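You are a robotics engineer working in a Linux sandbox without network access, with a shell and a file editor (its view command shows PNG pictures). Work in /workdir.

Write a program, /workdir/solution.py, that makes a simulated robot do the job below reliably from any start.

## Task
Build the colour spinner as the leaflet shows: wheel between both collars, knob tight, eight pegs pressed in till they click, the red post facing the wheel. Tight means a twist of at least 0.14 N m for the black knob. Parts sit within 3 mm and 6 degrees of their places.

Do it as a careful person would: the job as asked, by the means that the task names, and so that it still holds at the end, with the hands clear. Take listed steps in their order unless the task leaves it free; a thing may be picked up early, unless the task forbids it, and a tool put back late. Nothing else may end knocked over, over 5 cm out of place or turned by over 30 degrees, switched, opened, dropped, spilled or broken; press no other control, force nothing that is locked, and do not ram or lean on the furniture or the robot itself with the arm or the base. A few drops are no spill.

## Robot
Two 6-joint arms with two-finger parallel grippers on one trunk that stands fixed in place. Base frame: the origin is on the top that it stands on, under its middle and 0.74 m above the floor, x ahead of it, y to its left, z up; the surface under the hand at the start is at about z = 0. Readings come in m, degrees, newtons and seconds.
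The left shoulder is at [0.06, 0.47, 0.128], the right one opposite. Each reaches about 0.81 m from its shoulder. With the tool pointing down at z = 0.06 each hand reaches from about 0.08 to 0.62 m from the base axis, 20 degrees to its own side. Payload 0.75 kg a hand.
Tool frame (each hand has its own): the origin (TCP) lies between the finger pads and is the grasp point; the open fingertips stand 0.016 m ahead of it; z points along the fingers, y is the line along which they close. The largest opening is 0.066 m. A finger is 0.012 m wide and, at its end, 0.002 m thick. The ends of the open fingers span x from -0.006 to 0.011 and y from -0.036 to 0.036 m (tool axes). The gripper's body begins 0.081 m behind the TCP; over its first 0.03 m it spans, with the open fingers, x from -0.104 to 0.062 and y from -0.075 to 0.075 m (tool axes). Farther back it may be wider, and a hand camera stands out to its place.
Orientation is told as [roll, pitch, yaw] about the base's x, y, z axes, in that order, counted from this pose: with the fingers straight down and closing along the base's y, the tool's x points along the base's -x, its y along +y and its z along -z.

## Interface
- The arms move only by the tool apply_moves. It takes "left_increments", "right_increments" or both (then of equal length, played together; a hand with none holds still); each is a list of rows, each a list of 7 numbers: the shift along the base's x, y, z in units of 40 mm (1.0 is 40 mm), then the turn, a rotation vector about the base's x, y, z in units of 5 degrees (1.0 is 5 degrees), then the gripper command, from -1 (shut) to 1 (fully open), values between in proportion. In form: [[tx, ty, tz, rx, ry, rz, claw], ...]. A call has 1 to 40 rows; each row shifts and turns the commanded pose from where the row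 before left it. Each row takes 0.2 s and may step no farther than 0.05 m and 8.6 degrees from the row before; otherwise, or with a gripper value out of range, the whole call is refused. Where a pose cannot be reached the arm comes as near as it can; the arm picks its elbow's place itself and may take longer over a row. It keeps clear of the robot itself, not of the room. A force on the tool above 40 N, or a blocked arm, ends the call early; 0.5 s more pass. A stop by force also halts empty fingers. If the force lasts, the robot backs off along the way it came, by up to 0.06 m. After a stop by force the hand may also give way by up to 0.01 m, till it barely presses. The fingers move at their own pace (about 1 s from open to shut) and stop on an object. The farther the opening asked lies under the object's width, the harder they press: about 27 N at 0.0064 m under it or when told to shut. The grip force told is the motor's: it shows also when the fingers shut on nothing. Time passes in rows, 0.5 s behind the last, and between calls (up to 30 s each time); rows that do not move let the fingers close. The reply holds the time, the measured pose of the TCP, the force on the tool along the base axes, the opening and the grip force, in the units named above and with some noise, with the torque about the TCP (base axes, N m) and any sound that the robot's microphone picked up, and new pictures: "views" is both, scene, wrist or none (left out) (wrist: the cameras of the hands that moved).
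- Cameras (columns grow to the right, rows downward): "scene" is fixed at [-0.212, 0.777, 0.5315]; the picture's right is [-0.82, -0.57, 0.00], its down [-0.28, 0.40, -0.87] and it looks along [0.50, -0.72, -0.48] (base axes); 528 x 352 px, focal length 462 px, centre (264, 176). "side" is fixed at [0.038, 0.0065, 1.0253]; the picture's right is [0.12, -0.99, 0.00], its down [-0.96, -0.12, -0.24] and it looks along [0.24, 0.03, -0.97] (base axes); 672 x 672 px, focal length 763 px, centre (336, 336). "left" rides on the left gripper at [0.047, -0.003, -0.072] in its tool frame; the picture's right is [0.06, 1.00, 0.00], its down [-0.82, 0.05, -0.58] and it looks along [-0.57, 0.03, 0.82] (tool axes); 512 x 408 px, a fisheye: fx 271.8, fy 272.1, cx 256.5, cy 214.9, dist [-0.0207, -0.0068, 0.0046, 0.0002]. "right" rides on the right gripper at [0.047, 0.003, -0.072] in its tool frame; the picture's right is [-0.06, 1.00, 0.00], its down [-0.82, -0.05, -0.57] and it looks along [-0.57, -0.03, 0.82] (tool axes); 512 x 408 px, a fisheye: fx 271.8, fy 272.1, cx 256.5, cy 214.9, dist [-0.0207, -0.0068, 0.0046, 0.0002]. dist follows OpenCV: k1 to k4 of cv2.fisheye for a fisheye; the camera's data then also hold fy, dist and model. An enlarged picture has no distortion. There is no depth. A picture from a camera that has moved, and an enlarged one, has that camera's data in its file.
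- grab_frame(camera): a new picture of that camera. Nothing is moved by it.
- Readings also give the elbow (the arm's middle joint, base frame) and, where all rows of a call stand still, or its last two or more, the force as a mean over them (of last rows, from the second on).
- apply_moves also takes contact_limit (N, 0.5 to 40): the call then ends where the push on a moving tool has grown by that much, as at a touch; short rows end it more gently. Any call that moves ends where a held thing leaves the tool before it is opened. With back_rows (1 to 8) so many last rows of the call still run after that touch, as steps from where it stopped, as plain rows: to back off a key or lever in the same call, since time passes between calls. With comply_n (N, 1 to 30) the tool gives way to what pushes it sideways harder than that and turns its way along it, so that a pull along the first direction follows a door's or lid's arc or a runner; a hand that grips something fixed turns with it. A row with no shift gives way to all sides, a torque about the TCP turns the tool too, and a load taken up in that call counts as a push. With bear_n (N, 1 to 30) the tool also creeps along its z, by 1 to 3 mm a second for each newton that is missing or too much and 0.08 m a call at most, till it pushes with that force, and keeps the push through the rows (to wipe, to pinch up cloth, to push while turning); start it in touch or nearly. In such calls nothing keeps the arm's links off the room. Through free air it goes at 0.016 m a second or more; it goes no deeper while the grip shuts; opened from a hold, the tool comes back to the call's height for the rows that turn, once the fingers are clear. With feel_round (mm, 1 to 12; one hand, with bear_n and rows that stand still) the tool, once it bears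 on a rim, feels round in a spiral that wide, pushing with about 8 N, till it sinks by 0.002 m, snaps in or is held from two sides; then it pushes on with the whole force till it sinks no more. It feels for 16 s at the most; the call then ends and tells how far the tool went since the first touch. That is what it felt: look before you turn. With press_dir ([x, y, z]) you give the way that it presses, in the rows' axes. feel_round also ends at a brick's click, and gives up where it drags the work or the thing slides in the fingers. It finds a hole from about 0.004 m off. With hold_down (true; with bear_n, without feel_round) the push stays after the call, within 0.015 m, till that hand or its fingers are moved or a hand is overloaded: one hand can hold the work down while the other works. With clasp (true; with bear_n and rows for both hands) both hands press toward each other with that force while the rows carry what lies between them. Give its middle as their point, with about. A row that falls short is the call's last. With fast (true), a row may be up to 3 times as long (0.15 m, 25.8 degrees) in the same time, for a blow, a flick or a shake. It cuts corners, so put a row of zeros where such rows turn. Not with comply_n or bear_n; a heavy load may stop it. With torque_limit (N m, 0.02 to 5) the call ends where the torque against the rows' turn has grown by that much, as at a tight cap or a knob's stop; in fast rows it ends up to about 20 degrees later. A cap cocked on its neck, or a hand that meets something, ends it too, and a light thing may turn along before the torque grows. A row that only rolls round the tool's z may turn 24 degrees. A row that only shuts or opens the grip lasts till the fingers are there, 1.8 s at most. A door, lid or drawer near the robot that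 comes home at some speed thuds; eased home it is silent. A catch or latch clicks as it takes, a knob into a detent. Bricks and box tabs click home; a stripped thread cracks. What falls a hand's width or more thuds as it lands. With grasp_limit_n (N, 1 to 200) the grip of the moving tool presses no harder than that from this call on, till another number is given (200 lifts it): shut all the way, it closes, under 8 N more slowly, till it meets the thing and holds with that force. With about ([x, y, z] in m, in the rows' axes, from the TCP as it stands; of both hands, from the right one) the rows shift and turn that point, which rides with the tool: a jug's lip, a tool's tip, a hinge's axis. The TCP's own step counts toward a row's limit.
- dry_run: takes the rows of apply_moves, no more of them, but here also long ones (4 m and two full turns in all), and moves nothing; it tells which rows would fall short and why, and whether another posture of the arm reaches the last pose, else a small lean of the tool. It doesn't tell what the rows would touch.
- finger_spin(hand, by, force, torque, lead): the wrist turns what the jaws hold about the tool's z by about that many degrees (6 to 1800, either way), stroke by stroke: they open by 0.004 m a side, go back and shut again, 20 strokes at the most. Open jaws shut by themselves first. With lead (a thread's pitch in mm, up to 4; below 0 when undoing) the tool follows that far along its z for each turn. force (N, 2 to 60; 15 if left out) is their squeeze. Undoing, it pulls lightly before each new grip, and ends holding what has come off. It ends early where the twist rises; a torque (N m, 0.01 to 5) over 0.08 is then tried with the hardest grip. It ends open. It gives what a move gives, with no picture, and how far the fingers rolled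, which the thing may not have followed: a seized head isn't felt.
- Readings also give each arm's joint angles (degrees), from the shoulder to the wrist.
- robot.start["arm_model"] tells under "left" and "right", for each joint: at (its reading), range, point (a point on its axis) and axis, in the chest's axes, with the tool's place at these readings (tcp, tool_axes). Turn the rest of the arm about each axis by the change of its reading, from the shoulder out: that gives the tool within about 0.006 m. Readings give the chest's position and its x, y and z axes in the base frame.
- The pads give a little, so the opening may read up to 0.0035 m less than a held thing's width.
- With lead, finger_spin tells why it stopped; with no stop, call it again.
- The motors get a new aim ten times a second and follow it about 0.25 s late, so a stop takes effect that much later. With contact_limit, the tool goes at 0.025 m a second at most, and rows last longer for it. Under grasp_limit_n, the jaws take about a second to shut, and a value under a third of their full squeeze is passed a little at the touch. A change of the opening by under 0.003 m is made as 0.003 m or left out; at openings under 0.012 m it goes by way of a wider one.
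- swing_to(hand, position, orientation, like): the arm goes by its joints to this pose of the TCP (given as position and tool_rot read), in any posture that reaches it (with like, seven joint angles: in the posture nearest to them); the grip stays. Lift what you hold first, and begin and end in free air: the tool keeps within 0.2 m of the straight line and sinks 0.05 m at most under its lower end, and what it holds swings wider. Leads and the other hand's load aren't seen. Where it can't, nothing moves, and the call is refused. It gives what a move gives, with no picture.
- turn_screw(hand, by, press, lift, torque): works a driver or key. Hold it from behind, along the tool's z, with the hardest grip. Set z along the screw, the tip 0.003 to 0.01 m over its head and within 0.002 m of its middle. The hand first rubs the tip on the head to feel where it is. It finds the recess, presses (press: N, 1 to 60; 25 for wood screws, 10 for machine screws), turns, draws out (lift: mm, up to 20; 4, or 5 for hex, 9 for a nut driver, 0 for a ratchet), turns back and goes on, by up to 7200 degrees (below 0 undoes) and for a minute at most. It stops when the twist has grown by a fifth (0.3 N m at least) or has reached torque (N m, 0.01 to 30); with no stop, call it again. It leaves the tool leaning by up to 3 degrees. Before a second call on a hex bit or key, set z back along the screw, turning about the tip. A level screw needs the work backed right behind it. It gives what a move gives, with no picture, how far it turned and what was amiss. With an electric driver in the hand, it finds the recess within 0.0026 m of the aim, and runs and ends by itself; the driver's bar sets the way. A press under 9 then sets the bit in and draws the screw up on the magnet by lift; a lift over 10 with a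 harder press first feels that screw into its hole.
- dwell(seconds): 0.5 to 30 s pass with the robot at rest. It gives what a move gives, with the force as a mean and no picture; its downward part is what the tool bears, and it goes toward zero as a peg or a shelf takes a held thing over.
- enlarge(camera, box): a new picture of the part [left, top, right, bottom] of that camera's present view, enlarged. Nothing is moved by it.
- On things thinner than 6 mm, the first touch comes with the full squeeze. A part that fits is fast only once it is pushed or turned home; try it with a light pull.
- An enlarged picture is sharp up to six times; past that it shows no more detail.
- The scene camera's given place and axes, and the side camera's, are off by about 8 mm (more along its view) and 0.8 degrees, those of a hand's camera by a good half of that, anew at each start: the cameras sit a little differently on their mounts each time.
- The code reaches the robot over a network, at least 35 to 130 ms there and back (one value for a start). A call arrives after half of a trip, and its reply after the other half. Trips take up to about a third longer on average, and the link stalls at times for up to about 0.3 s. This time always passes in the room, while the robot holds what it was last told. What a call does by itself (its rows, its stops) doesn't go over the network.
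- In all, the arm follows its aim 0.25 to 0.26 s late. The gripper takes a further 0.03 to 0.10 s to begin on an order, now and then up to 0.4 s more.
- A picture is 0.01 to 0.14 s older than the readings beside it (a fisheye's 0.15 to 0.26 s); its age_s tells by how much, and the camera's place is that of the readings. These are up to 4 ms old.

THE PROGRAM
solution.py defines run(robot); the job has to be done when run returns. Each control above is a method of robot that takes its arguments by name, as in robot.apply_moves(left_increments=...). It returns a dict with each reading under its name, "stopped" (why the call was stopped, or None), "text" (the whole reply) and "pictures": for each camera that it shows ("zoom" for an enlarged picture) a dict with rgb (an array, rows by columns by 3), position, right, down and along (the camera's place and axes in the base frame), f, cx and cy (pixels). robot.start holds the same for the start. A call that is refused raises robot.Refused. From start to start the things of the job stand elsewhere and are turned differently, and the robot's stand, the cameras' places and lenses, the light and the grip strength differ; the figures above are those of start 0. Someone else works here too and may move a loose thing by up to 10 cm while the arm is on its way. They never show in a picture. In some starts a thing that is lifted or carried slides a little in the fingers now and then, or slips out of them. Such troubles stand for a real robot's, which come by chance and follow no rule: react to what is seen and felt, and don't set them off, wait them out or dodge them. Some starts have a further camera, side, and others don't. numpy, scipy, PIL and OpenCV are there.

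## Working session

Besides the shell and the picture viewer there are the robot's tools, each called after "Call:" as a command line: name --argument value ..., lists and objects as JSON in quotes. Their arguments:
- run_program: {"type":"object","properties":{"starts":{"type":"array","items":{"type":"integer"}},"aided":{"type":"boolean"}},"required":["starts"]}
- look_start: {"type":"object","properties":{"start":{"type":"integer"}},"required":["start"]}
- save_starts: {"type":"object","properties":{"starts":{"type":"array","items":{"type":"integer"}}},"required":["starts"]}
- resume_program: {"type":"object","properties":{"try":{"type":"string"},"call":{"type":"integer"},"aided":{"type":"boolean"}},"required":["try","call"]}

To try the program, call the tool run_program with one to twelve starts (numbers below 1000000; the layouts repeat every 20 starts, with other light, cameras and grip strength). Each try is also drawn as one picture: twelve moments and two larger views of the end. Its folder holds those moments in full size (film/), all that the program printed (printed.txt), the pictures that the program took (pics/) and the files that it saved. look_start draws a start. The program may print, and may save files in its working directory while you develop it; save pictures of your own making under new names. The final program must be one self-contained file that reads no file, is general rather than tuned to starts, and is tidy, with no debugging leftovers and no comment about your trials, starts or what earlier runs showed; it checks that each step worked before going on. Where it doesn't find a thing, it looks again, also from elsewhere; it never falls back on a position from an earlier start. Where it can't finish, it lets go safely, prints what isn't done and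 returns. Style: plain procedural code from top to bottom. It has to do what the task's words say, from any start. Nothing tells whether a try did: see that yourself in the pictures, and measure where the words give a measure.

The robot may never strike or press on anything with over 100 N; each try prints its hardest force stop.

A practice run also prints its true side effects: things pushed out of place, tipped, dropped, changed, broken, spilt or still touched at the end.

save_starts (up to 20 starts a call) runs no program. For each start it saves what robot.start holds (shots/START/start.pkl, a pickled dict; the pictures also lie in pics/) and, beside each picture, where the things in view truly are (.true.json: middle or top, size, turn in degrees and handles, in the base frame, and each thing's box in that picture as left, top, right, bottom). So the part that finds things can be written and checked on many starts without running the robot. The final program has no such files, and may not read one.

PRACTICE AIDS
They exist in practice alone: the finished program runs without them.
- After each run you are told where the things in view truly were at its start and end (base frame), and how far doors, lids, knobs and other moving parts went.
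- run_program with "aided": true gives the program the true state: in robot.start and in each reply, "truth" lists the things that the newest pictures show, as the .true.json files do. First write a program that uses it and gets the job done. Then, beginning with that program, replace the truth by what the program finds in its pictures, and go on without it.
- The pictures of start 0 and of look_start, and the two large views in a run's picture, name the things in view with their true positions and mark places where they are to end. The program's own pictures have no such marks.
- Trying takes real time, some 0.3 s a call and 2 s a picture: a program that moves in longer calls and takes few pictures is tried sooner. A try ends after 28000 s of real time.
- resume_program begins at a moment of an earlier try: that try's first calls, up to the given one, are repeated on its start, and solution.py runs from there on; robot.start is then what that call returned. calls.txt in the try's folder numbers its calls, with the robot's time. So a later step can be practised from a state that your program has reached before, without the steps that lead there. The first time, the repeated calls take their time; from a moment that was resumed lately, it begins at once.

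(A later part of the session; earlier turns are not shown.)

View /workdir/runs/042_start412/film.png

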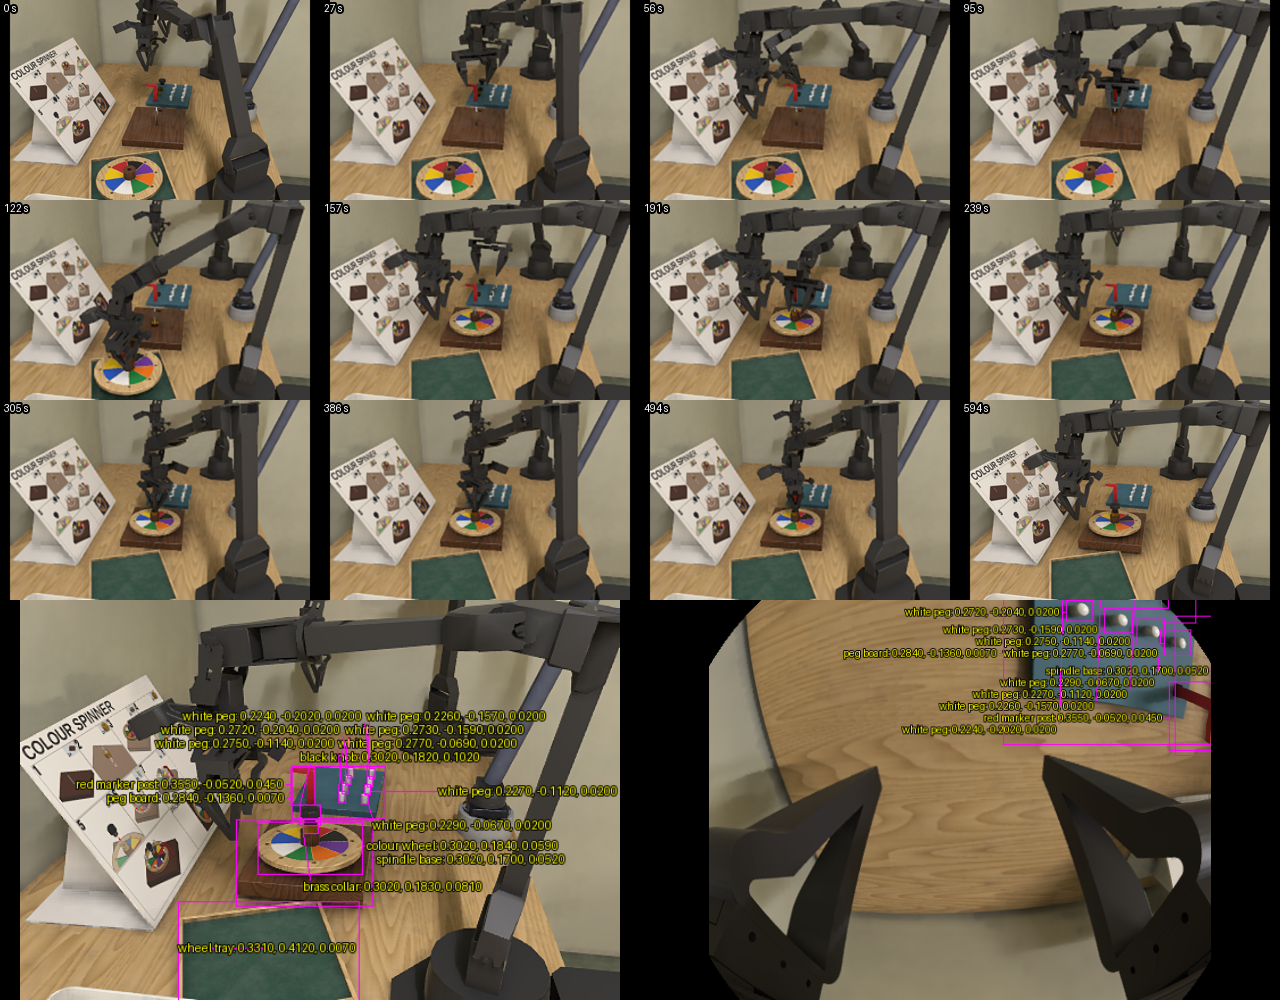

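```bash
cd /workdir && sed -n '/CHECK 4/,$p' runs/042_start412/log.txt | sed -E 's/ dq \[[^]]*\]//; s/ lead \[[^]]*\]//; s/ err .*//; s/ +/ /g' | cut -c1-190 | head -130
```

```text
CHECK 4 call 63
 move r 198.9 [ 365. -319.8 197. ] miss [1. 0.2 1.1] [ 0.1 0. -0.2 -0.2 0. 0.1] F [2.7 1.6 1. ] M [ 3. -2. 4.] w 0.0661 0.0 
 move l 201.8 [300.9 161.8 187.5] miss [-0.8 0.7 1.5] [ 0.1 -0.5 0.3 -0.2 -0.2 0.1] F [-1.8 3.2 -1.9] M [-4. -1. -4.] w 0.0661 0.0 
SHOT 37 left
see wheel 0.99 284 [-0.1 0.1 0.2] [-0.1 -0. -0.1] at [307.6 161.3 36.4] -29.9
sectors [ 1. -0.2 -0.1 -0.2 0.1 -0.1 -0.2 -0.2]
 seated knob [0.1 0.6 1.3] 0.00 0.02
 move l 204.2 [363.8 379.9 196.6] miss [-0.2 -0.1 0.7] [ 0. 0.1 -0.2 -0.1 0.3 -0.5] F [ 2.9 -0.8 0.7] M [-4. -3. 5.] w 0.0661 0.1 
 move r 206.8 [ 286.2 -134. 238. ] miss [-0.8 1.9 2. ] [ 0.2 0.2 -0.7 0.1 0.4 0.3] F [-1.9 -2.1 -1.8] M [ 0. -4. 1.] w 0.0661 0.1 
SHOT 38 right
see board 0.92 244 [-0.2 -1. -0. ] [0. 0. 0.] at [ 282. -135.7 0.3] -92.8
 spot knob [ 331.8 -238.5 32.2] [0. 0. 1.] -3 1.00 col 0.94
 spot peg [ 268.6 -202.8 22.1] [0. 0. 1.] -0 1.00 col 1.00
 spot peg [ 222.8 -155.5 22.1] [0. 0. 1.] -0 1.00 col 1.00
 spot peg [ 225. -110.1 22.2] [0. 0. 1.] 0 1.00 col 1.00
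 spot peg [ 220.6 -200.4 22.1] [0. 0. 1.] 0 0.96 col 1.00
 spot peg [ 270.9 -157.9 22.2] [0. 0. 1.] 0 0.94 col 1.00
 spot peg [227.4 -65.3 22.3] [0. 0. 1.] 0 0.88 col 0.88
 spot peg [275.2 -67.8 22.4] [0. 0. 1.] 0 0.83 col 0.88
 spot peg [ 273.1 -112.7 22.3] [0. 0. 1.] -0 0.73 col 1.00
 spot post [335.2 -52.3 52.5] [-0. -0. 1.] -1 0.79 col 0.90
PICK knob right lean 25 spin 90 yaw 87 merit 0.80 relay [0. 0. 1.]
 move r 214.1 [ 332.8 -238.9 67.5] miss [1. 0.5 0.3] [-0.1 -0. 0. 0.3 -0.3 -0.1] F [0.6 0.2 2.1] M [-3. 5. -1.] w 0.049 0.1 
SHOT 39 right
see board 0.83 115 [1. 0.7 0.2] [0. 0. 0.] at [ 282.3 -136.8 0.3] -92.8
 refit knob [ 332.2 -239.4 14.1] [-0. 0. 1.] 0.94
 move r 217.4 [ 332.3 -239.8 35. ] miss [0.2 0.5 0.1] [ 0.1 0.2 -0.3 -0.4 0.4 0.3] F [ 1. -1.1 0.8] M [-2. 4. 1.] w 0.049 0.0 
SHOT 40 right
see board 0.85 98 [-0.6 -0.3 0.2] [0. 0.1 0.1] at [ 281.9 -136.4 0.3] -92.7
 refit knob [ 332.1 -238.9 14.2] [-0. -0. 1.] 0.72
 pick miss [ 0.1 -0.2 0. ]
 move r 219.5 [ 331.5 -239.2 34.9] miss [-0.7 0.7 -0.1] [ 0.1 -0.1 0.1 0.2 -0.2 -0.1] F [-0.2 0.3 4.9] M [3. 7. 2.] w 0.0304 32.9 
 move r 222.3 [ 332. -238.4 65.4] miss [0.4 0.8 0.6] [ 0. -0.1 0. 0.3 -0.2 -0.3] F [ 0.6 -0.2 -1.6] M [ 2. -4. 3.] w 0.0304 32.7 
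SHOT 41 right
 held knob 0.97 [ 0.1 0.8 -0.3] [ 0.4 -0.1 -0.3] in tool [ 7.8 -0.1 19.5] world [ 332.2 -237.2 44.5] [-0.4 -0.6]
 putting 0.99
 move r 226.6 [296.9 106.2 141.2] miss [-3.4 -0.4 0.3] [ 0.4 -0.3 0.4 -0.3 0.1 0.1] F [-2.9 -6.1 -1.8] M [ 3. -2. 5.] w 0.0302 32.7 
SHOT 42 right
 held knob 0.92 [-0.2 -0.2 -0.2] [-0.4 -0.1 1.5] in tool [ 8.1 0.1 19.5] world [297.1 106.9 120.1] [-0.2 0.7]
see wheel 0.95 183 [-0.4 -0.3 0.1] [0. 0.1 0.2] at [307.2 161. 36.5] -29.6
 move r 229.8 [300.5 105.9 80.5] miss [ 0.2 -0.5 0.5] [-0.1 0.1 -0.4 0.2 0.6 0. ] F [-0.1 0. 0.4] M [-4. -2. -2.] w 0.0302 33.0 
SHOT 43 right
 held knob 0.97 [0. 0.1 0. ] [ 0.7 -0.1 0.2] in tool [ 7.9 0.1 19.6] world [300.6 106.9 59.4] [-0.1 -0.4]
see wheel 0.92 119 [ 0.1 -0. -0. ] [ 0.1 -0.1 -0. ] at [307.2 160.9 36.5] -29.7
 hover miss [-0.3 -0.3 0.6]
 move r 231.3 [300.8 105.9 68.2] miss [ 0.5 -0.6 0.3] [-0. 0. -0.1 -0.1 0.2 -0.1] F [ 1. -0.2 0.5] M [-5. 5. 5.] w 0.0302 33.1 
 move r 232.9 [300.5 106.2 66.8] miss [-0.3 0.3 -1.4] [ 0. 0.2 -0.1 0. 0. -0.1] F [ 0.4 -0.7 0.8] M [-4. -2. 2.] w 0.049 0.1 
 move r 234.9 [300.7 105.8 115.5] miss [ 0.2 -0.4 -1.3] [ 0. -0.1 0.3 -0.2 -0.3 0. ] F [ 0. 0. -1.3] M [ 4. 5. -2.] w 0.049 0.0 
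 move r 238.8 [ 365.1 -320.5 196.2] miss [ 1.1 -0.4 0.2] [-0.1 0.1 -0.1 -0.1 -0.1 0.1] F [2.2 0.9 0.6] M [ 2. 0. -2.] w 0.049 0.1 
 move l 241.6 [299.7 161. 187. ] miss [-1.5 0.2 1. ] [-0.1 -0.2 0.1 -0.1 0.1 -0.4] F [-1.6 1.3 -0.7] M [ 0. 4. -4.] w 0.0661 0.0 
SHOT 44 left
see wheel 0.94 272 [-0. 0.1 -0.1] [-0.1 0.1 0.3] at [307.3 161. 36.4] -29.8
sectors [ 0.9 -0.2 -0.3 -0.3 0.3 -0.1 -0.1 -0.2]
 spot knob [300. 106.7 64.8] [0. 0. 1.] 15 1.00 col 0.85
 spot post [336.4 -51.4 52.5] [-0. -0. 1.] -3 0.79 col 1.00
PICK knob left lean 0.0 spin 270 yaw -75 merit 0.97 [0. 0. 1.]
 move l 246.7 [300. 106.1 100.4] miss [ 0. -0.6 1.1] [-0.1 -0.1 -0.1 0.2 -0. -0.3] F [0.5 0.3 2.6] M [4. 8. 2.] w 0.049 0.0 
SHOT 45 left
see wheel 0.84 147 [0.2 0.2 0.2] [0. 0. 0.] at [307.6 161. 36.4] -29.8
 refit knob [300.2 107. 46.9] [ 0. -0. 1.] 0.83
 move l 249.8 [300.4 106.8 68.7] miss [ 0.2 -0.2 0.9] [ 0.1 0. -0.2 -0.3 0.3 0.3] F [0.6 0.2 0.7] M [-1. 10. -3.] w 0.049 0.1 
SHOT 46 left
see wheel 0.67 70 [-0.1 0.3 0. ] [ 0. -0. 0.6] at [307.7 161.3 36.4] -29.7
 refit knob [300.4 107.3 46.7] [-0. -0. 1.] 0.85
 pick miss [-0.4 -0. -1. ]
 move l 251.7 [300.8 106.8 68.3] miss [ 0.4 0. -0.4] [ 0. -0. 0.1 0.1 -0.2 -0.1] F [-0.3 -0.1 1.6] M [ 3. -3. -1.] w 0.0304 33.5 
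 move l 254.5 [300.3 107.3 98.2] miss [-0.6 0.5 -0.1] [-0. -0.1 0.2 -0. -0.1 -0.1] F [ 0. 0.8 -1.3] M [ 0. -2. -3.] w 0.0304 32.7 
SHOT 47 left
 held knob 0.97 [ 0. -0.1 -0.2] [ 0.1 -0. 0.4] in tool [ 0.5 0. 21.8] world [300.1 107.8 76.4] [ 0. -0.1]
 putting 0.98
 move l 257.2 [307.7 159.8 141.8] miss [-0.2 -1.2 -0. ] [ 0. 0.1 -0.1 -0.3 -0.1 -0. ] F [ 1.8 -3.1 -0.1] M [ 3. 4. -7.] w 0.0304 33.2 
SHOT 48 left
 held knob 0.80 [0.1 0.2 0.1] [-0. 0. 0.2] in tool [ 0.7 0.1 21.7] world [307.3 160.2 120.1] [0.1 0.3]
see wheel 0.99 192 [-0.2 -0.4 0. ] [-0.1 -0. 0.2] at [307.3 161. 36.4] -30.0
 move l 259.8 [307.9 160.8 120.2] miss [0.2 0.2 0.1] [ 0.1 -0.2 0.2 -0.1 -0.3 0. ] F [1.3 1. 0.7] M [ 2. 5. -4.] w 0.0304 32.9 
SHOT 49 left
 held knob 0.93 [-0. 0.1 -0.2] [0.5 0. 0.7] in tool [ 0.7 0.1 21.9] world [307.5 161.2 98.2] [ 0.2 -0. ]
see wheel 0.99 174 [-0. 0.2 -0.1] [ 0. -0. 0.] at [307.4 161.2 36.4] -30.0
 hover miss [ 0.1 0.1 -0.1]
 move l 261.3 [308.9 160.2 113.2] miss [ 1.3 -0.7 5.9] [ 0.1 -0.3 -0.7 -0.1 0.7 -0.1] F [-1. 1.6 12.3] M [12. 13. 4.] w 0.0304 33.1 
 STUD [0. 0.] [ 1.3 -0.7 5.9]
 move l 262.5 [309.2 159.9 126. ] miss [ 0.3 -0.3 0.8] [-0. 0.2 -0.4 0. 0.4 0.1] F [-0.2 0.8 -1.9] M [-4. 0. 3.] w 0.0304 32.7 
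 move l 264.7 [308.3 160.5 119.5] miss [ 0.5 0.5 -0.8] [ 0.1 0. 0.1 0.1 -0.2 0.1] F [ 0.7 -0.5 1.5] M [ 3. 5. -6.] w 0.0304 32.7 
SHOT 50 left
 held knob 0.80 [-0.1 0.1 -0.1] [ 0.9 -0. 0.9] in tool [ 0.8 0. 22. ] world [307.9 160.9 97.5] [ 0.5 -0.6]
see wheel 0.99 176 [-0.1 -0. 0.1] [-0. -0. -0.] at [307.3 161.2 36.4] -30.0
 hover miss [ 0. 0.7 -0.9]
 move l 267.2 [308.1 160.3 120.5] miss [ 0.5 -0. 0.1] [ 0. 0.1 -0.2 0.1 0.1 -0.3] F [ 0.4 -0.1 2. ] M [ 5. 2. -5.] w 0.0304 33.0 
SHOT 51 left
 held knob 0.90 [0. 0.2 0. ] [ 0.8 0. -1.1] in tool [ 1. 0. 22.] world [307.8 160.6 98.5] [ 0.6 -0.6]
see wheel 1.00 181 [ 0. 0. -0.] [-0. -0. 0.] at [307.3 161.2 36.4] -30.0
 hover miss [0.1 0.3 0.1]
 move l 268.7 [308.4 159.8 113.3] miss [ 0.9 -0.7 5.9] [ 0.1 -0.3 -0.8 -0.1 0.9 0.3] F [-0.5 2.4 13.2] M [19. 6. -4.] w 0.0304 33.8 
 STUD [ 0.5 -0.6] [ 0.9 -0.6 5.9]
 move l 269.9 [308.3 159.2 125. ] miss [-0.1 -0.5 -0.3] [-0.1 0.2 -0.2 0. 0.2 -0.2] F [-0.3 0.6 -1.7] M [ 0. -8. -5.] w 0.0304 33.4 
 move l 272.1 [306.2 161.9 120.3] miss [-0.7 -0.2 -0.1] [-0.1 -0.1 0.1 -0.1 -0.1 0.1] F [-0.1 -0.4 0.9] M [ 3. 5. -4.] w 0.0304 32.8 
SHOT 52 left
 held knob 0.80 [ 0.1 0. -0.1] [0.6 0.1 0.3] in tool [ 1. 0.1 22.1] world [306.1 161.9 98.3] [ 0.5 -0.2]
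see wheel 1.00 177 [-0.1 -0.1 0. ] [-0. -0. -0.1] at [307.2 161.2 36.4] -30.1
 hover miss [-0.2 -0.5 -0.1]
 move l 273.6 [307.2 161.6 109.3] miss [ 0.8 -0.5 1.8] [ 0. 0.2 -0.7 0. 0.8 -0.1] F [0.1 1.3 9.6] M [ 3. 11. 4.] w 0.0304 33.3 
 STUD [-0.8 0.4] [ 0.8 -0.5 1.8]
 move l 274.8 [307.4 161.5 109.2] miss [0.3 0.2 2.7] [ 0.1 -0.6 0.2 0. -0.3 -0.1] F [-0.8 0.7 10.8] M [ 1. -24. 2.] w 0.0304 32.8 
 move l 280.2 [307.7 161.2 108.8] miss [ 0.5 -0. 2.3] [-0.1 -0.4 0. 0.3 -0.1 -0.6] F [1.5 0.6 9.8] M [-34. 7. 3.] w 0.0304 33.1 
 move l 281.2 [307.7 161.2 108.8] miss [ 0.6 -0. 2.4] [-0. -0.3 -0. 0.2 -0.1 0. ] F [-0.2 0.1 5.1] M [-9. -4. -2.] w 0.0304 32.7 
 move l 282.6 [307.2 161.6 106.9] miss [-0.6 0.4 -1.9] [-0. 0.2 0.1 -0.1 0.1 0. ] F [ 0.6 -0.7 0.8] M [-1. 0. 2.] w 0.0444 0.0 
 move l 293.5 [306.3 161. 101.6] miss [-0.8 -0.3 -4.8] [ 0.1 0.4 0.5 -0.4 -0.7 0.1] F [-0.2 -0.6 -0.4] M [-7. -2. -3.] w 0.0444 0.0 
 move l 295.1 [307.4 161.3 101.7] miss [1.1 0.3 0.1] [ 0.1 -0. 0. 0. -0.1 -0.1] F [ 2.1 -2.2 -0.2] M [ 3. -3. -3.] w 0.0273 33.0 
 move l 296.3 [307.3 161.3 101.6] miss [ 0.2 0.1 -4.8] [-0. 0.4 0.5 0.1 -0.8 -0.1] F [ 3.4 -4.4 6.7] M [-4. 26. -2.] w 0.0273 33.6 
 move l 307.2 [307. 161.4 100.3] miss [-0.1 0.2 -6.1] [-0.3 0.6 0.4 0.6 -0.7 -0.5] F [ 2.9 -2.1 8.7] M [-18. -10. 8.] w 0.0273 33.1 
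 move l 308.2 [306.6 161.7 100.5] miss [-0.5 0.5 -5.8] [-0.1 0.6 0.3 0.2 -0.4 -0.1] F [ 1.3 -2.5 -14. ] M [ 3. -8. 0.] w 0.0273 32.8 
 move l 309.6 [307.1 160.2 107.7] miss [ 0.5 -1.5 7.1] [ 0.1 -0.8 -0.4 -0.3 0.2 0.1] F [ 0.1 -0.1 -0.8] M [ 0. -8. 2.] w 0.0444 0.0 
 move l 320.4 [306.5 161. 102.1] miss [-0.6 -0.3 -4.3] [ 0. 0.3 0.4 -0.3 -0.6 -0.1] F [ 1.1 0.2 -0.3] M [-4. 1. -2.] w 0.0444 0.0 
 move l 322.2 [306.7 161.2 102.2] miss [0.2 0.2 0.1] [ 0. -0. -0. -0. 0. -0.1] F [ 0.5 -2.4 1.2] M [ 7. -1. -8.] w 0.0281 32.9 
 move l 323.4 [306.6 161.2 102.1] miss [-0.5 -0. -4.3] [-0. 0.3 0.5 -0.1 -0.7 -0. ] F [ 1.9 -2. 8.3] M [-5. 25. -1.] w 0.0281 33.4 
 move l 334.3 [307.5 161.5 100.6] miss [ 0.4 0.4 -5.8] [-0.3 0.6 0.3 0.8 -0.5 -0.6] F [ 1.7 -0.8 10.3] M [-2. -3. 4.] w 0.0278 33.1 
 move l 335.3 [307.5 161.5 100.7] miss [ 0.4 0.3 -5.7] [-0.1 0.6 0.3 0.4 -0.6 -0.2] F [ 2.1 -2.2 -13.1] M [ 23. -16. 4.] w 0.0278 33.2 
 move l 336.7 [307.1 160.5 108.5] miss [-0.4 -1. 7.8] [-0. -0.9 -0.3 -0.3 0.5 -0.1] F [-0.2 0. -1.4] M [-1. -5. 3.] w 0.0438 0.1 
 move l 347.6 [306.5 161. 102.1] miss [-0.6 -0.3 -4.3] [ 0. 0.3 0.4 -0.3 -0.6 -0.2] F [ 1.2 -0.2 0.2] M [-7. -2. -3.] w 0.0438 0.1 
 move l 349.4 [306.4 161. 102.1] miss [-0.1 0. 0. ] [ 0. 0. -0. -0.1 0.1 -0. ] F [-0.5 -1.2 1.4] M [ 5. 0. -3.] w 0.0281 32.8 
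 move l 350.6 [306.4 161. 102. ] miss [-0.7 -0.2 -4.4] [-0.1 0.3 0.4 -0. -0.6 -0.1] F [ 2. -2.9 6.7] M [-13. 30. -2.] w 0.0281 33.2 
 move l 361.4 [307.7 161.7 100.7] miss [ 0.6 0.5 -5.7] [-0.1 0.6 0.3 0.3 -0.5 -0.7] F [-0.3 -1.7 9. ] M [ 1. -6. 6.] w 0.0281 33.1 
 move l 362.4 [307.5 161.9 100.8] miss [ 0.4 0.7 -5.6] [-0. 0.6 0.3 0.3 -0.4 -0. ] F [ 1. -1.3 -14. ] M [-16. -18. 0.] w 0.0281 32.8 
 move l 363.9 [307.5 160.5 106.9] miss [-0. -1.4 6.1] [-0. -0.7 -0.2 -0.2 0.1 -0. ] F [-0.1 0.1 -1.7] M [ 2. -2. -1.] w 0.0441 0.0 
 move l 374.7 [307. 161.3 102. ] miss [-0.1 -0. -4.4] [ 0.1 0.5 0.3 -0.3 -0.5 0.2] F [ 0.4 -0.6 -0.2] M [-4. 1. -3.] w 0.0441 0.1 
 move l 376.5 [306.6 161.5 102.3] miss [-0.4 0.2 0.3] [ 0. -0.1 0. -0.1 0.1 -0.1] F [-0.3 -1.9 0.4] M [ 1. -4. -4.] w 0.0284 33.0 
 move l 377.7 [306.5 161.5 102.2] miss [-0.6 0.3 -4.2] [-0.1 0.4 0.3 0.1 -0.3 -0.1] F [ 2. -2.5 8.6] M [-2. 34. -6.] w 0.0284 33.0 
 move l 388.6 [307.2 162.1 100.8] miss [ 0.1 0.9 -5.6] [-0.1 0.5 0.4 0.3 -0.5 -0.9] F [ 1. -2. 8.8] M [11. 0. 7.] w 0.0281 32.0 
 move l 389.6 [306.9 162.3 100.8] miss [-0.3 1.1 -5.5] [-0. 0.5 0.4 0.2 -0.4 0.1] F [ 2.1 -2.3 -12.1] M [ 6. -2. -1.] w 0.0281 33.0 
 move l 391.0 [307. 161.1 108. ] miss [ 0.2 -1.2 7.1] [ 0. -0.9 -0.2 -0.2 0.1 -0.1] F [-0.1 -0.3 -1.8] M [-1. -6. 2.] w 0.0441 0.1 
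```

```bash
cd /workdir && sed -n '/CHECK 4/,$p' runs/042_start412/log.txt | sed -E 's/ dq \[[^]]*\]//; s/ lead \[[^]]*\]//; s/ err .*//; s/ +/ /g' | cut -c1-190 | sed -n 131,215p
```

```text
 move l 401.8 [306.6 160.8 102.1] miss [-0.5 -0.5 -4.3] [ 0. 0.4 0.4 -0.3 -0.6 -0.1] F [ 0. -0.1 0.5] M [-7. 3. -4.] w 0.0441 0.1 
 move l 403.6 [306.1 160.8 102.1] miss [-0.5 0. -0. ] [ 0. 0. -0. -0.2 0.1 -0. ] F [ 0.8 -2.1 2.4] M [ 0. 0. -3.] w 0.0287 33.0 
 move l 404.8 [305.9 160.9 102.1] miss [-1.2 -0.3 -4.3] [-0.2 0.3 0.4 0.1 -0.5 -0.2] F [ 2. -4.3 8.2] M [-4. 42. -4.] w 0.0287 32.7 
 move l 415.7 [307.8 162.4 101. ] miss [ 0.6 1.2 -5.4] [-0. 0.5 0.4 0.4 -0.6 -0.5] F [ 1.8 -2.3 6.2] M [-1. -7. 8.] w 0.0284 32.6 
 move l 416.7 [307.7 162.4 101.2] miss [ 0.5 1.2 -5.2] [ 0. 0.5 0.4 0.3 -0.5 -0.1] F [ 2.3 -1.4 -11.2] M [8. 1. 7.] w 0.0284 32.7 
 move l 418.1 [307.5 161.4 107.5] miss [-0.1 -1. 6.2] [-0. -0.8 -0.1 -0.1 0. -0. ] F [ 0.4 -0.3 -1.2] M [ 1. -5. 3.] w 0.0444 0.0 
 move l 429.1 [305.9 161.3 101.5] miss [-1.2 -0. -4.9] [ 0. 0.3 0.5 -0.3 -0.6 -0.2] F [-1. 0.2 -0.7] M [-3. -1. -2.] w 0.0444 0.0 
 move l 430.9 [305.9 161.5 101.6] miss [0. 0.2 0.1] [ 0. -0. 0. -0. 0. -0.1] F [ 1.4 -2.3 -0.4] M [ 4. -4. -8.] w 0.0287 32.9 
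 move l 432.1 [305.9 161.4 101.4] miss [-1.2 0.2 -5. ] [-0.1 0.3 0.5 -0. -0.6 -0.2] F [ 0.7 -3.8 7.9] M [-2. 19. -4.] w 0.0287 33.0 
 move l 442.9 [307.3 162.4 99.9] miss [ 0.1 1.2 -6.5] [-0.1 0.7 0.4 0.4 -0.5 -0.9] F [ 0.4 -1.6 9.2] M [13. -5. 5.] w 0.0284 33.6 
 move l 443.9 [307.3 162.4 99.9] miss [ 0.1 1.2 -6.4] [-0. 0.7 0.4 0.3 -0.4 0.2] F [ 2. -2.5 -12.8] M [ 8. -6. 4.] w 0.0284 32.8 
 move l 445.4 [307.3 161.2 107.6] miss [ 0.1 -1.2 7.6] [-0. -0.9 -0.2 -0.2 0.2 -0.1] F [-0.2 0.2 -1.6] M [-4. -5. 1.] w 0.0444 0.2 
 move l 456.2 [307.1 160.6 102.6] miss [ 0. -0.7 -3.8] [ 0.1 0.4 0.2 -0.4 -0.5 0.2] F [ 1.4 -1.9 -0.1] M [-4. -1. -6.] w 0.0444 0.0 
 move l 458.1 [306. 160.6 101.8] miss [-1.1 0. -0.7] [-0.1 -0. 0.2 -0.1 -0.1 -0.1] F [ 0. -2.7 1.1] M [ 3. -1. -5.] w 0.029 32.7 
 move l 459.2 [305.9 160.6 101.8] miss [-1.2 -0.6 -4.6] [-0.2 0.4 0.4 -0.1 -0.6 -0.1] F [ 1.8 -3. 8.2] M [-6. 43. -7.] w 0.029 33.4 
 move l 470.1 [308.4 162.3 100.6] miss [ 1.2 1.1 -5.8] [-0. 0.7 0.2 0.5 -0.3 -0.5] F [ 0.6 -0.6 8.6] M [ 20. -14. 5.] w 0.029 32.7 
 move l 471.1 [308.4 162.3 100.7] miss [ 1.2 1.1 -5.7] [ 0.1 0.7 0.2 0.4 -0.3 0. ] F [ 1.8 -2.2 -10.2] M [15. -3. -3.] w 0.029 33.2 
 move l 472.5 [308. 161.1 107.1] miss [-0.3 -1.2 6.3] [-0.1 -0.9 0. -0.1 -0.1 -0.1] F [-0.9 0. -2.3] M [-3. -6. 0.] w 0.0438 0.0 
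 move l 483.4 [308. 161.8 102.4] miss [ 0.9 0.5 -4. ] [ 0.3 0.4 0.3 -0.3 -0.5 0.2] F [ 1.5 -1.7 -0.2] M [ 0. 3. -6.] w 0.0438 0.0 
 move l 485.2 [305.9 161.1 101.2] miss [-2.1 -0.7 -1.1] [-0.2 0. 0.2 -0.3 -0.1 -0.3] F [ 0.3 -1.4 -0.4] M [ 2. 1. -5.] w 0.029 33.1 
 move l 486.4 [305.8 161. 101.1] miss [-1.3 -0.2 -5.3] [-0.2 0.4 0.5 -0. -0.7 -0.2] F [ 2.7 -3. 6.6] M [-6. 38. -2.] w 0.029 32.9 
STOP stopped in row 13 (left hand): the torque grew by the amount asked; the commanded pose is now the measured one stopped in row 13 (left hand): the torque grew by the amount asked; the co
 move l 494.3 [306.1 163. 100.4] miss [-1. 1.7 -5.9] [ 0.1 0.5 0.5 -0.2 -0.3 -2. ] F [-0.6 -2.9 1.6] M [-6. -7. 80.] w 0.029 32.6 
 move l 495.1 [306.1 163. 100.4] miss [ 0. -0. -0.] [-0. 0. -0. 0. 0. 0.2] F [-1.1 -1.5 -0.2] M [-9. -9. 72.] w 0.029 32.9 
 STROKE 8 [0.8, 0.72] [306.1 163. 100.4]
 move l 496.2 [304.9 163.2 101.4] miss [-2.3 1.9 -4.9] [-0.1 0.5 0.3 -0.1 0.3 -0.5] F [ -0.9 1.9 -18.2] M [-3. 1. -2.] w 0.029 33.1 
 move l 497.8 [304.4 160.8 102.6] miss [-0.4 -2.4 1.2] [-0.2 -0.1 -0.2 -0.1 -0.2 -0. ] F [ -0.8 1.1 -15.5] M [-40. -3. -3.] w 0.049 0.1 
 move l 499.8 [305.5 159.6 157.7] miss [ 1.1 -1.1 5. ] [-0.1 -0.3 -0.5 0.3 0.2 -0.7] F [ 0.4 -0.2 -0.3] M [ 1. -2. -3.] w 0.049 0.1 
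 move l 502.3 [300.2 160.7 187.9] miss [-0.9 -0.5 1.9] [-0.1 -0.1 -0.2 -0. 0.3 -0.2] F [ 1.1 0.5 -2.3] M [-1. -4. 7.] w 0.0658 0.1 
SHOT 53 left
lost wheel 0.17708333333333334 51
not found wheel
 move l 504.6 [299.4 61.8 188.5] miss [-1.7 0.6 2.5] [-0.1 -0.5 0.2 -0. 0. 0.2] F [-2.7 3.5 -0.5] M [-3. -6. -5.] w 0.0658 0.1 
SHOT 54 left
lost wheel 0.2422907488986784 55
not found wheel
 move l 507.6 [300.5 260.6 188.1] miss [-0.7 -0.6 2.1] [-0.3 -0.4 0. 0.2 -0.1 -0. ] F [ 1.8 -1.9 0.2] M [2. 2. 4.] w 0.0658 0.1 
SHOT 55 left
lost wheel 0.21052631578947367 48
not found wheel
 move l 510.1 [380.3 160.2 188.3] miss [-0.9 -1. 2.3] [-0.1 -0.1 -0.2 -0.1 0.2 0.2] F [-3.2 2.8 -1. ] M [ 3. -6. -5.] w 0.0658 0.0 
SHOT 56 left
lost wheel 0.18604651162790697 32
not found wheel
 move l 512.9 [221.6 161.9 187. ] miss [0.5 0.8 0.9] [ 0. -0.4 0.2 0.2 -0.2 0.3] F [ 2.2 -1.5 0.5] M [-4. -2. -3.] w 0.0658 0.0 
SHOT 57 left
lost wheel 0.192 48
not found wheel
TROUBLE the wheel is not to be found
 move l 514.4 [221.4 161.9 186.9] miss [-0.2 -0. -0.1] [-0. -0. 0. -0. -0. -0.] F [ 1.2 -0.9 0.3] M [-7. 1. -3.] w 0.0658 0.1 
 move r 515.8 [ 362.8 -322.5 198.1] miss [0.1 0. 0. ] [-0. 0. -0. 0. 0. -0.] F [-0.1 0.6 -0.9] M [-3. 0. -2.] w 0.0661 0.1 
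 move l 517.6 [301.5 160.9 186.4] miss [ 0.4 -0.2 0.4] [-0. -0.1 0. 0.1 -0.2 -0.1] F [-1.8 1.3 -1.3] M [-4. -2. 3.] w 0.0658 0.2 
SHOT 58 left
lost wheel 0.1875 54
not found wheel
 move l 519.9 [300.6 60.3 186.4] miss [-0.6 -0.9 0.4] [-0.1 -0. -0.1 -0.1 -0.1 -0.1] F [1.2 0.6 0.6] M [ 4. 2. -1.] w 0.0658 0.2 
SHOT 59 left
lost wheel 0.2597402597402597 60
not found wheel
 move l 522.9 [301.1 260.4 185.7] miss [-0.1 -0.8 -0.3] [-0.2 -0. 0.1 0.1 -0.2 -0.3] F [ 1.3 -1.7 1.4] M [0. 2. 4.] w 0.0658 0.1 
SHOT 60 left
lost wheel 0.1826086956521739 42
not found wheel
 move l 525.4 [380.9 161.2 186.1] miss [-0.2 0. 0.1] [ 0. 0.1 -0.1 -0.1 0.2 0.1] F [-2.4 3.9 -1.6] M [-2. -5. -6.] w 0.0658 0.0 
SHOT 61 left
lost wheel 0.17613636363636365 31
not found wheel
 move l 528.1 [222.5 161.2 186.6] miss [1.4 0.1 0.6] [ 0.1 0.1 -0.2 0.2 0.1 -0. ] F [ 2.1 -2.1 0.6] M [-1. -1. -5.] w 0.0658 0.1 
SHOT 62 left
lost wheel 0.18072289156626506 45
not found wheel
TROUBLE the wheel is not to be found
 move l 529.6 [222.3 161.4 186.5] miss [-0.2 0.2 -0.1] [-0. -0.1 0.1 -0. -0. -0. ] F [ 1.4 -2. 0.6] M [ 1. 5. -7.] w 0.0658 0.1 
 move r 530.8 [ 362.9 -322.4 198.1] miss [-0.1 -0.1 0. ] [-0. -0. 0. 0. -0. -0.] F [0.8 0.4 0.1] M [-5. -3. -2.] w 0.0661 0.1 
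 move l 532.6 [300.8 161.6 186.9] miss [-0.4 0.5 0.9] [-0. -0.2 0.1 0.1 0. -0.2] F [-2.2 2.5 -0.7] M [ 0. -5. 6.] w 0.0658 0.1 
SHOT 63 left
lost wheel 0.1840277777777778 53
not found wheel
 move l 534.9 [299.8 61.6 186.7] miss [-1.4 0.4 0.7] [-0.1 -0.3 0.4 0. -0.1 0.1] F [-1.2 3.2 -1.4] M [-9. -1. -2.] w 0.0658 0.0 
SHOT 64 left
lost wheel 0.24890829694323144 57
not found wheel
 move l 537.9 [301.6 261.2 186.1] miss [0.4 0. 0.1] [ 0.1 0.1 -0.1 -0. 0.1 0.1] F [ 2.3 -0.8 1. ] M [3. 4. 3.] w 0.0658 0.0 
SHOT 65 left
lost wheel 0.21304347826086956 49
```

```bash
cd /workdir && sed -n '/STUD/,/CHECK 5/p' runs/042_start413/log.txt | sed -E 's/ dq \[[^]]*\]//; s/ lead \[[^]]*\]//; s/ err .*//; s/ +/ /g' | cut -c1-170 | head -70
```

```text
 STUD [0. 0.] [ 0.2 -0. 1.9]
 move l 236.3 [286.4 132.6 108.4] miss [ 0.1 -0.1 2.5] [-0.1 -0.5 0.2 0.2 -0.3 -0.1] F [ 0.9 -0.3 10.6] M [ -5. -19. 4.] w 0.0304 33.1 
 move l 241.7 [286.7 132.1 107.8] miss [ 0.4 -0.6 1.9] [-0. -0.3 0.1 0. -0.3 -0.1] F [ 0.1 -3.1 8.7] M [21. 1. 7.] w 0.0302 33.0 
 move l 242.7 [286.7 132. 107.9] miss [ 0.4 -0.7 2. ] [ 0. -0.1 -0.2 -0.1 0.1 0.1] F [-1.6 3.4 2.1] M [-32. -5. -1.] w 0.0302 32.7 
 move l 244.0 [286.9 131.6 106.8] miss [ 0.2 -0.4 -1.1] [-0.1 0.2 -0.1 0.1 -0.1 -0.1] F [-1.3 0.1 -0.6] M [-2. 5. -2.] w 0.0442 0.1 
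 move l 254.8 [286.5 131.2 105.2] miss [ 0.1 -1.5 -0.8] [ 0. 0.3 -0.3 -0.3 -0. 0.1] F [-2.1 1.8 -0.5] M [-1. -1. -6.] w 0.0442 0.1 
 move l 256.6 [286.2 130.9 105.2] miss [-0.3 -0.3 -0. ] [-0. -0. 0. -0.1 -0.1 -0.3] F [-2.1 2.3 -0.4] M [-1. -1. -5.] w 0.0289 32.9 
 move l 257.7 [286.1 130.9 105.1] miss [-0.3 -1.8 -0.9] [ 0. 0.2 -0.1 -0.4 -0.3 0. ] F [ 2.1 -5.3 14.2] M [ 6. 11. -4.] w 0.0289 32.7 
 move l 268.5 [287.8 131.8 103.7] miss [ 1.5 -0.9 -2.2] [ 0.2 0.3 0. -0.2 -0.5 -0.3] F [ 2.3 -5.2 10.8] M [34. -4. 6.] w 0.0286 33.4 
 move l 269.5 [287.6 131.7 103.9] miss [ 1.3 -1. -2. ] [ 0. 0.2 0.1 0.1 -0.6 -0.1] F [ 5.5 -7. -4.7] M [-15. 7. -1.] w 0.0286 33.1 
 move l 270.8 [286.1 133.9 104.6] miss [-1.5 2.2 0.7] [-0. -0.2 0.1 0.1 0.6 -0.2] F [ 1.2 -2.7 -0.7] M [-4. -4. 2.] w 0.0437 0.1 
 move l 281.6 [285.1 129.4 105. ] miss [-1.3 -3.3 -0.9] [-0.4 0.3 -0.2 -0.1 -0.2 0.1] F [ 0.2 0.5 -0.3] M [ 1. 3. -3.] w 0.0437 0.1 
 move l 283.2 [285.8 129.7 105. ] miss [0.7 0.3 0. ] [ 0.1 0.1 -0.1 0.1 0.1 -0.4] F [-0.8 1.7 0.2] M [-5. -2. 2.] w 0.0291 33.3 
 move l 284.3 [285.8 129.8 104.8] miss [-0.6 -2.9 -1.1] [-0.2 0.3 -0.2 -0.1 -0.3 -0. ] F [ 1.6 -3.7 14.6] M [9. 2. 6.] w 0.0291 33.5 
 move l 295.1 [289. 131.7 103.5] miss [ 2.7 -1. -2.4] [ 0.3 0.3 0. -0.1 -0.7 -0.2] F [ 2.4 -4.4 13.1] M [20. -4. 8.] w 0.0289 33.3 
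 move l 296.1 [288.6 131.9 103.7] miss [ 2.3 -0.8 -2.2] [ 0.2 0.3 0. -0. -0.6 0.4] F [ 6.2 -8.4 -4.1] M [-6. -3. -3.] w 0.0289 33.1 
 move l 297.4 [286.9 134.3 105.1] miss [-1.7 2.4 1.4] [-0. -0.3 0.1 -0. 0.7 -0.1] F [ 2.4 -2.9 -0.7] M [-6. 1. -5.] w 0.0439 0.1 
 move l 308.4 [285.2 129.5 105.2] miss [-1.2 -3.2 -0.7] [-0.3 0.2 -0.1 -0.1 -0.4 -0.4] F [-0.5 1.3 0.5] M [-9. 0. -4.] w 0.0439 0.0 
 move l 309.9 [285.5 129.7 104.6] miss [ 0.3 0.2 -0.6] [ 0.1 0.1 -0.1 -0. 0.1 0.1] F [-1.4 2.5 -0.9] M [-4. 2. -2.] w 0.0291 33.3 
 move l 311.1 [285.5 129.8 104.5] miss [-0.9 -2.9 -1.4] [-0.3 0.3 -0.2 -0.1 -0.3 0. ] F [ 1.1 -3.7 14.7] M [ 8. -3. 3.] w 0.0291 33.1 
 move l 321.9 [289. 131.8 103. ] miss [ 2.7 -0.9 -2.9] [ 0.3 0.3 0.1 -0.1 -0.8 -0.6] F [ 3.3 -7.1 11.9] M [34. -1. 5.] w 0.0289 32.8 
 move l 322.8 [288.3 132.4 103.2] miss [ 2. -0.3 -2.7] [ 0.2 0.4 0. -0. -0.5 0.1] F [ 2.8 -2.5 -9.1] M [-21. -2. -1.] w 0.0289 33.0 
 move l 324.2 [285.9 133. 104.3] miss [-2.4 0.6 1.1] [-0.3 -0.2 0. 0.1 0.5 -0.4] F [ 0.8 0.3 -2.3] M [-4. 2. -2.] w 0.0439 0.0 
 move l 335.1 [285.9 129.4 105.6] miss [-0.5 -3.3 -0.3] [-0.3 0.3 -0.4 0. -0.2 -0.2] F [-0.9 1.3 -0.3] M [-3. 2. -2.] w 0.0439 0.0 
 move l 336.8 [284.6 128.5 105.7] miss [-1.3 -0.9 0.1] [-0.2 0. -0. 0. 0. -0.2] F [-1.6 1.4 2.1] M [ 1. 10. -2.] w 0.0299 32.8 
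 move l 338.0 [284.5 128.6 105.6] miss [-1.9 -4.1 -0.3] [-0.4 0.3 -0.4 -0.2 -0.1 0.1] F [ 2.1 -6.9 14. ] M [ 6. -11. 5.] w 0.0299 33.0 
 move l 348.8 [290.3 132.1 104.3] miss [ 4. -0.6 -1.6] [ 0.5 0.3 -0.1 -0.2 -0.6 -0.4] F [ 3.2 -4.5 12.7] M [12. 6. 6.] w 0.0299 33.2 
 move l 349.7 [289.9 132.4 104.4] miss [ 3.6 -0.3 -1.5] [ 0.4 0.2 -0. -0. -0.7 0.2] F [ 6. -6.9 -2.4] M [-2. 6. 1.] w 0.0299 33.1 
 move l 351.1 [286.3 134.3 105. ] miss [-3.6 1.9 0.6] [-0.3 -0.4 0.4 -0. 0.5 -0.1] F [ 1.4 -2.1 -1.3] M [-4. 2. -2.] w 0.0437 0.1 
 move l 361.8 [284.9 130.1 105.2] miss [-1.5 -2.6 -0.7] [-0.3 0.2 -0.2 -0.1 -0.2 -0.3] F [-0.9 1.7 -0.5] M [ 0. 7. -1.] w 0.0437 0.1 
 move l 363.4 [284.4 129.8 105.2] miss [-0.5 -0.3 -0. ] [-0.1 0. -0.1 0.1 0.1 -0.1] F [-1.8 3.3 0.6] M [-3. 1. -2.] w 0.0299 33.2 
 move l 364.6 [284.4 129.8 105.1] miss [-2. -2.9 -0.8] [-0.4 0.2 -0.1 -0.1 -0.2 0.1] F [ 0.8 -4.3 15. ] M [-1. -6. 9.] w 0.0299 33.0 
 move l 375.4 [289.3 132.6 103.4] miss [ 3. -0.1 -2.5] [ 0.4 0.2 0.2 -0.2 -0.9 -0.1] F [ 2.5 -5. 10.5] M [34. -1. 10.] w 0.0299 33.2 
 move l 376.4 [288.8 133.1 103.6] miss [ 2.5 0.4 -2.3] [ 0.3 0.2 0.2 -0.1 -0.6 0.2] F [ 2.4 -1.7 -10.8] M [-28. -9. -2.] w 0.0299 33.0 
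 move l 377.8 [287.5 134.3 105.4] miss [-1.3 1.2 1.8] [-0.1 -0.1 -0.2 0.1 0.8 -0.1] F [-0.2 0.6 -2.4] M [-4. 1. -2.] w 0.0437 0.1 
 move l 388.5 [286. 129.4 104.9] miss [-0.4 -3.3 -1. ] [-0.3 0.3 -0.2 -0.1 -0.4 -0.1] F [ 0.2 -0.5 -0.7] M [ 6. 2. -3.] w 0.0437 0.0 
 move l 390.1 [283.7 129.6 104.9] miss [-2.3 0.2 -0.1] [-0.2 0. -0. -0. 0.4 -0.1] F [-2. 2.9 -0.1] M [-3. 1. -2.] w 0.0299 33.3 
 move l 391.2 [283.7 129.6 104.8] miss [-2.7 -3.1 -1.2] [-0.5 0.3 -0.2 -0.2 -0.1 -0.3] F [-0.8 -2.2 16.7] M [13. 25. 4.] w 0.0299 33.0 
 move l 402.0 [289.8 133.1 103.2] miss [ 3.5 0.4 -2.7] [ 0.5 0.5 -0.1 -0.1 -0.4 -0.7] F [ 2.9 -3.3 11.2] M [33. 4. 9.] w 0.0299 32.8 
 move l 403.0 [289.6 133. 103.3] miss [ 3.3 0.3 -2.6] [ 0.4 0.4 -0.1 0. -0.4 0.1] F [ 4.8 -5.7 -5.4] M [-10. -4. -3.] w 0.0299 32.8 
 move l 404.4 [285.8 132.9 103.8] miss [-3.8 -0.1 0.5] [-0.5 -0.3 0.4 0.1 0. -0.1] F [ 2.2 -2.7 -0.1] M [ 1. 1. -1.] w 0.0437 0.2 
 move l 415.2 [287.2 130.5 105.4] miss [ 0.8 -2.2 -0.5] [-0. 0.2 -0.2 -0.1 -0.3 -0. ] F [0. 2.2 1.8] M [ 0. 2. -2.] w 0.0437 0.0 
 move l 417.0 [284.2 130.7 105.1] miss [-3. 0.2 -0.4] [-0.2 0. 0.1 -0.2 0.4 -0.2] F [-4.2 3.3 3.4] M [ 7. -6. -2.] w 0.0299 32.9 
 move l 418.1 [284.1 130.7 105. ] miss [-2.3 -2. -0.9] [-0.3 0.1 0.1 -0.3 -0.3 -0.2] F [-0.3 -3.3 16.4] M [11. 22. 3.] w 0.0299 33.1 
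 move l 428.9 [288.8 133.5 103.7] miss [ 2.5 0.8 -2.2] [ 0.4 0.2 0.1 -0.2 -0.4 -0.2] F [ 2.7 -2.9 14. ] M [36. 0. 9.] w 0.0299 33.5 
 move l 429.9 [288.4 133.6 103.9] miss [ 2.1 0.9 -2. ] [ 0.3 0.2 0.1 -0. -0.3 0.2] F [ 1.4 -1.5 -9.9] M [-17. -8. -2.] w 0.0299 33.6 
 move l 431.2 [286.6 132.8 105.7] miss [-1.8 -0.8 1.8] [-0.3 -0.3 0. 0.1 0.1 -0.5] F [ 1.5 -0.7 -1.2] M [2. 6. 2.] w 0.0439 0.1 
 move l 442.0 [285.3 129.5 105.1] miss [-1.1 -3.2 -0.8] [-0.3 0.3 -0.3 -0.2 -0.2 0.1] F [-0.3 -0.4 -0.4] M [10. 2. -1.] w 0.0439 0.1 
 move l 443.8 [283.6 130. 105.1] miss [-1.7 0.5 -0.1] [-0.1 -0. 0. -0.1 0.3 -0.2] F [-2.9 2.9 0.9] M [-2. -5. 1.] w 0.0294 33.0 
 move l 444.9 [283.6 130. 105.1] miss [-2.8 -2.7 -0.9] [-0.4 0.2 -0.2 -0.2 0. -0.3] F [-0.5 -2.9 14.1] M [ 9. 8. 10.] w 0.0294 33.3 
STOP stopped in row 15 (left hand): the torque grew by the amount asked; the commanded pose is now the measured one stopped in row 15 (left hand): the torque grew by the 
 move l 453.1 [276.9 135.9 105.1] miss [-9.4 3.3 -0.9] [-0.6 -0.3 0.7 -0.6 1.3 -1.6] F [-10.2 7.6 15. ] M [21. -6. 55.] w 0.0281 32.9 
 move l 453.8 [277. 135.9 105.1] miss [0.1 0. 0. ] [ 0.1 0.1 -0.1 -0.1 0.1 0.1] F [-9.9 7.5 16.3] M [29. -5. 57.] w 0.0281 33.3 
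 STROKE 8 [0.55, 0.57] [277. 135.9 105.1]
 move l 454.8 [279.3 134.1 105.3] miss [-7. 1.5 -0.7] [-0.5 -0.3 0.6 -0.5 0.6 -0.2] F [-7.3 5.9 -4.8] M [48. 11. 7.] w 0.0281 33.1 
 move l 456.6 [288.8 130.5 110.6] miss [ 9.4 -3.7 5.4] [ 0.8 0.1 -1.2 0. -0.6 0.2] F [-2. 1.7 -1.5] M [3. 3. 4.] w 0.0489 0.1 
 move l 458.5 [290.3 128.5 167. ] miss [ 1.5 -2. 6.4] [ 0.1 -0.5 -0.6 -0.2 -0.1 -0.4] F [ 0.1 0.2 -1.5] M [-3. -3. 1.] w 0.0489 0.1 
 move l 460.9 [280.7 133.2 185.7] miss [ 0.2 0.5 -0.3] [ 0. -0. 0.1 0.1 0. 0.2] F [-0.2 0.1 -2.1] M [-4. 0. -5.] w 0.066 0.1 
SHOT 54 left
see wheel 1.00 287 [ 0.8 0.4 -0.2] [ 0. 0.1 -0.1] at [287.5 132.7 35.8] -30.7
sectors [ 1. -0.2 -0.2 -0.2 0.1 -0.1 -0.1 -0.2]
 seated knob [-0.3 0.1 1.1] 0.92 0.94
CHECK 5 call 158
```

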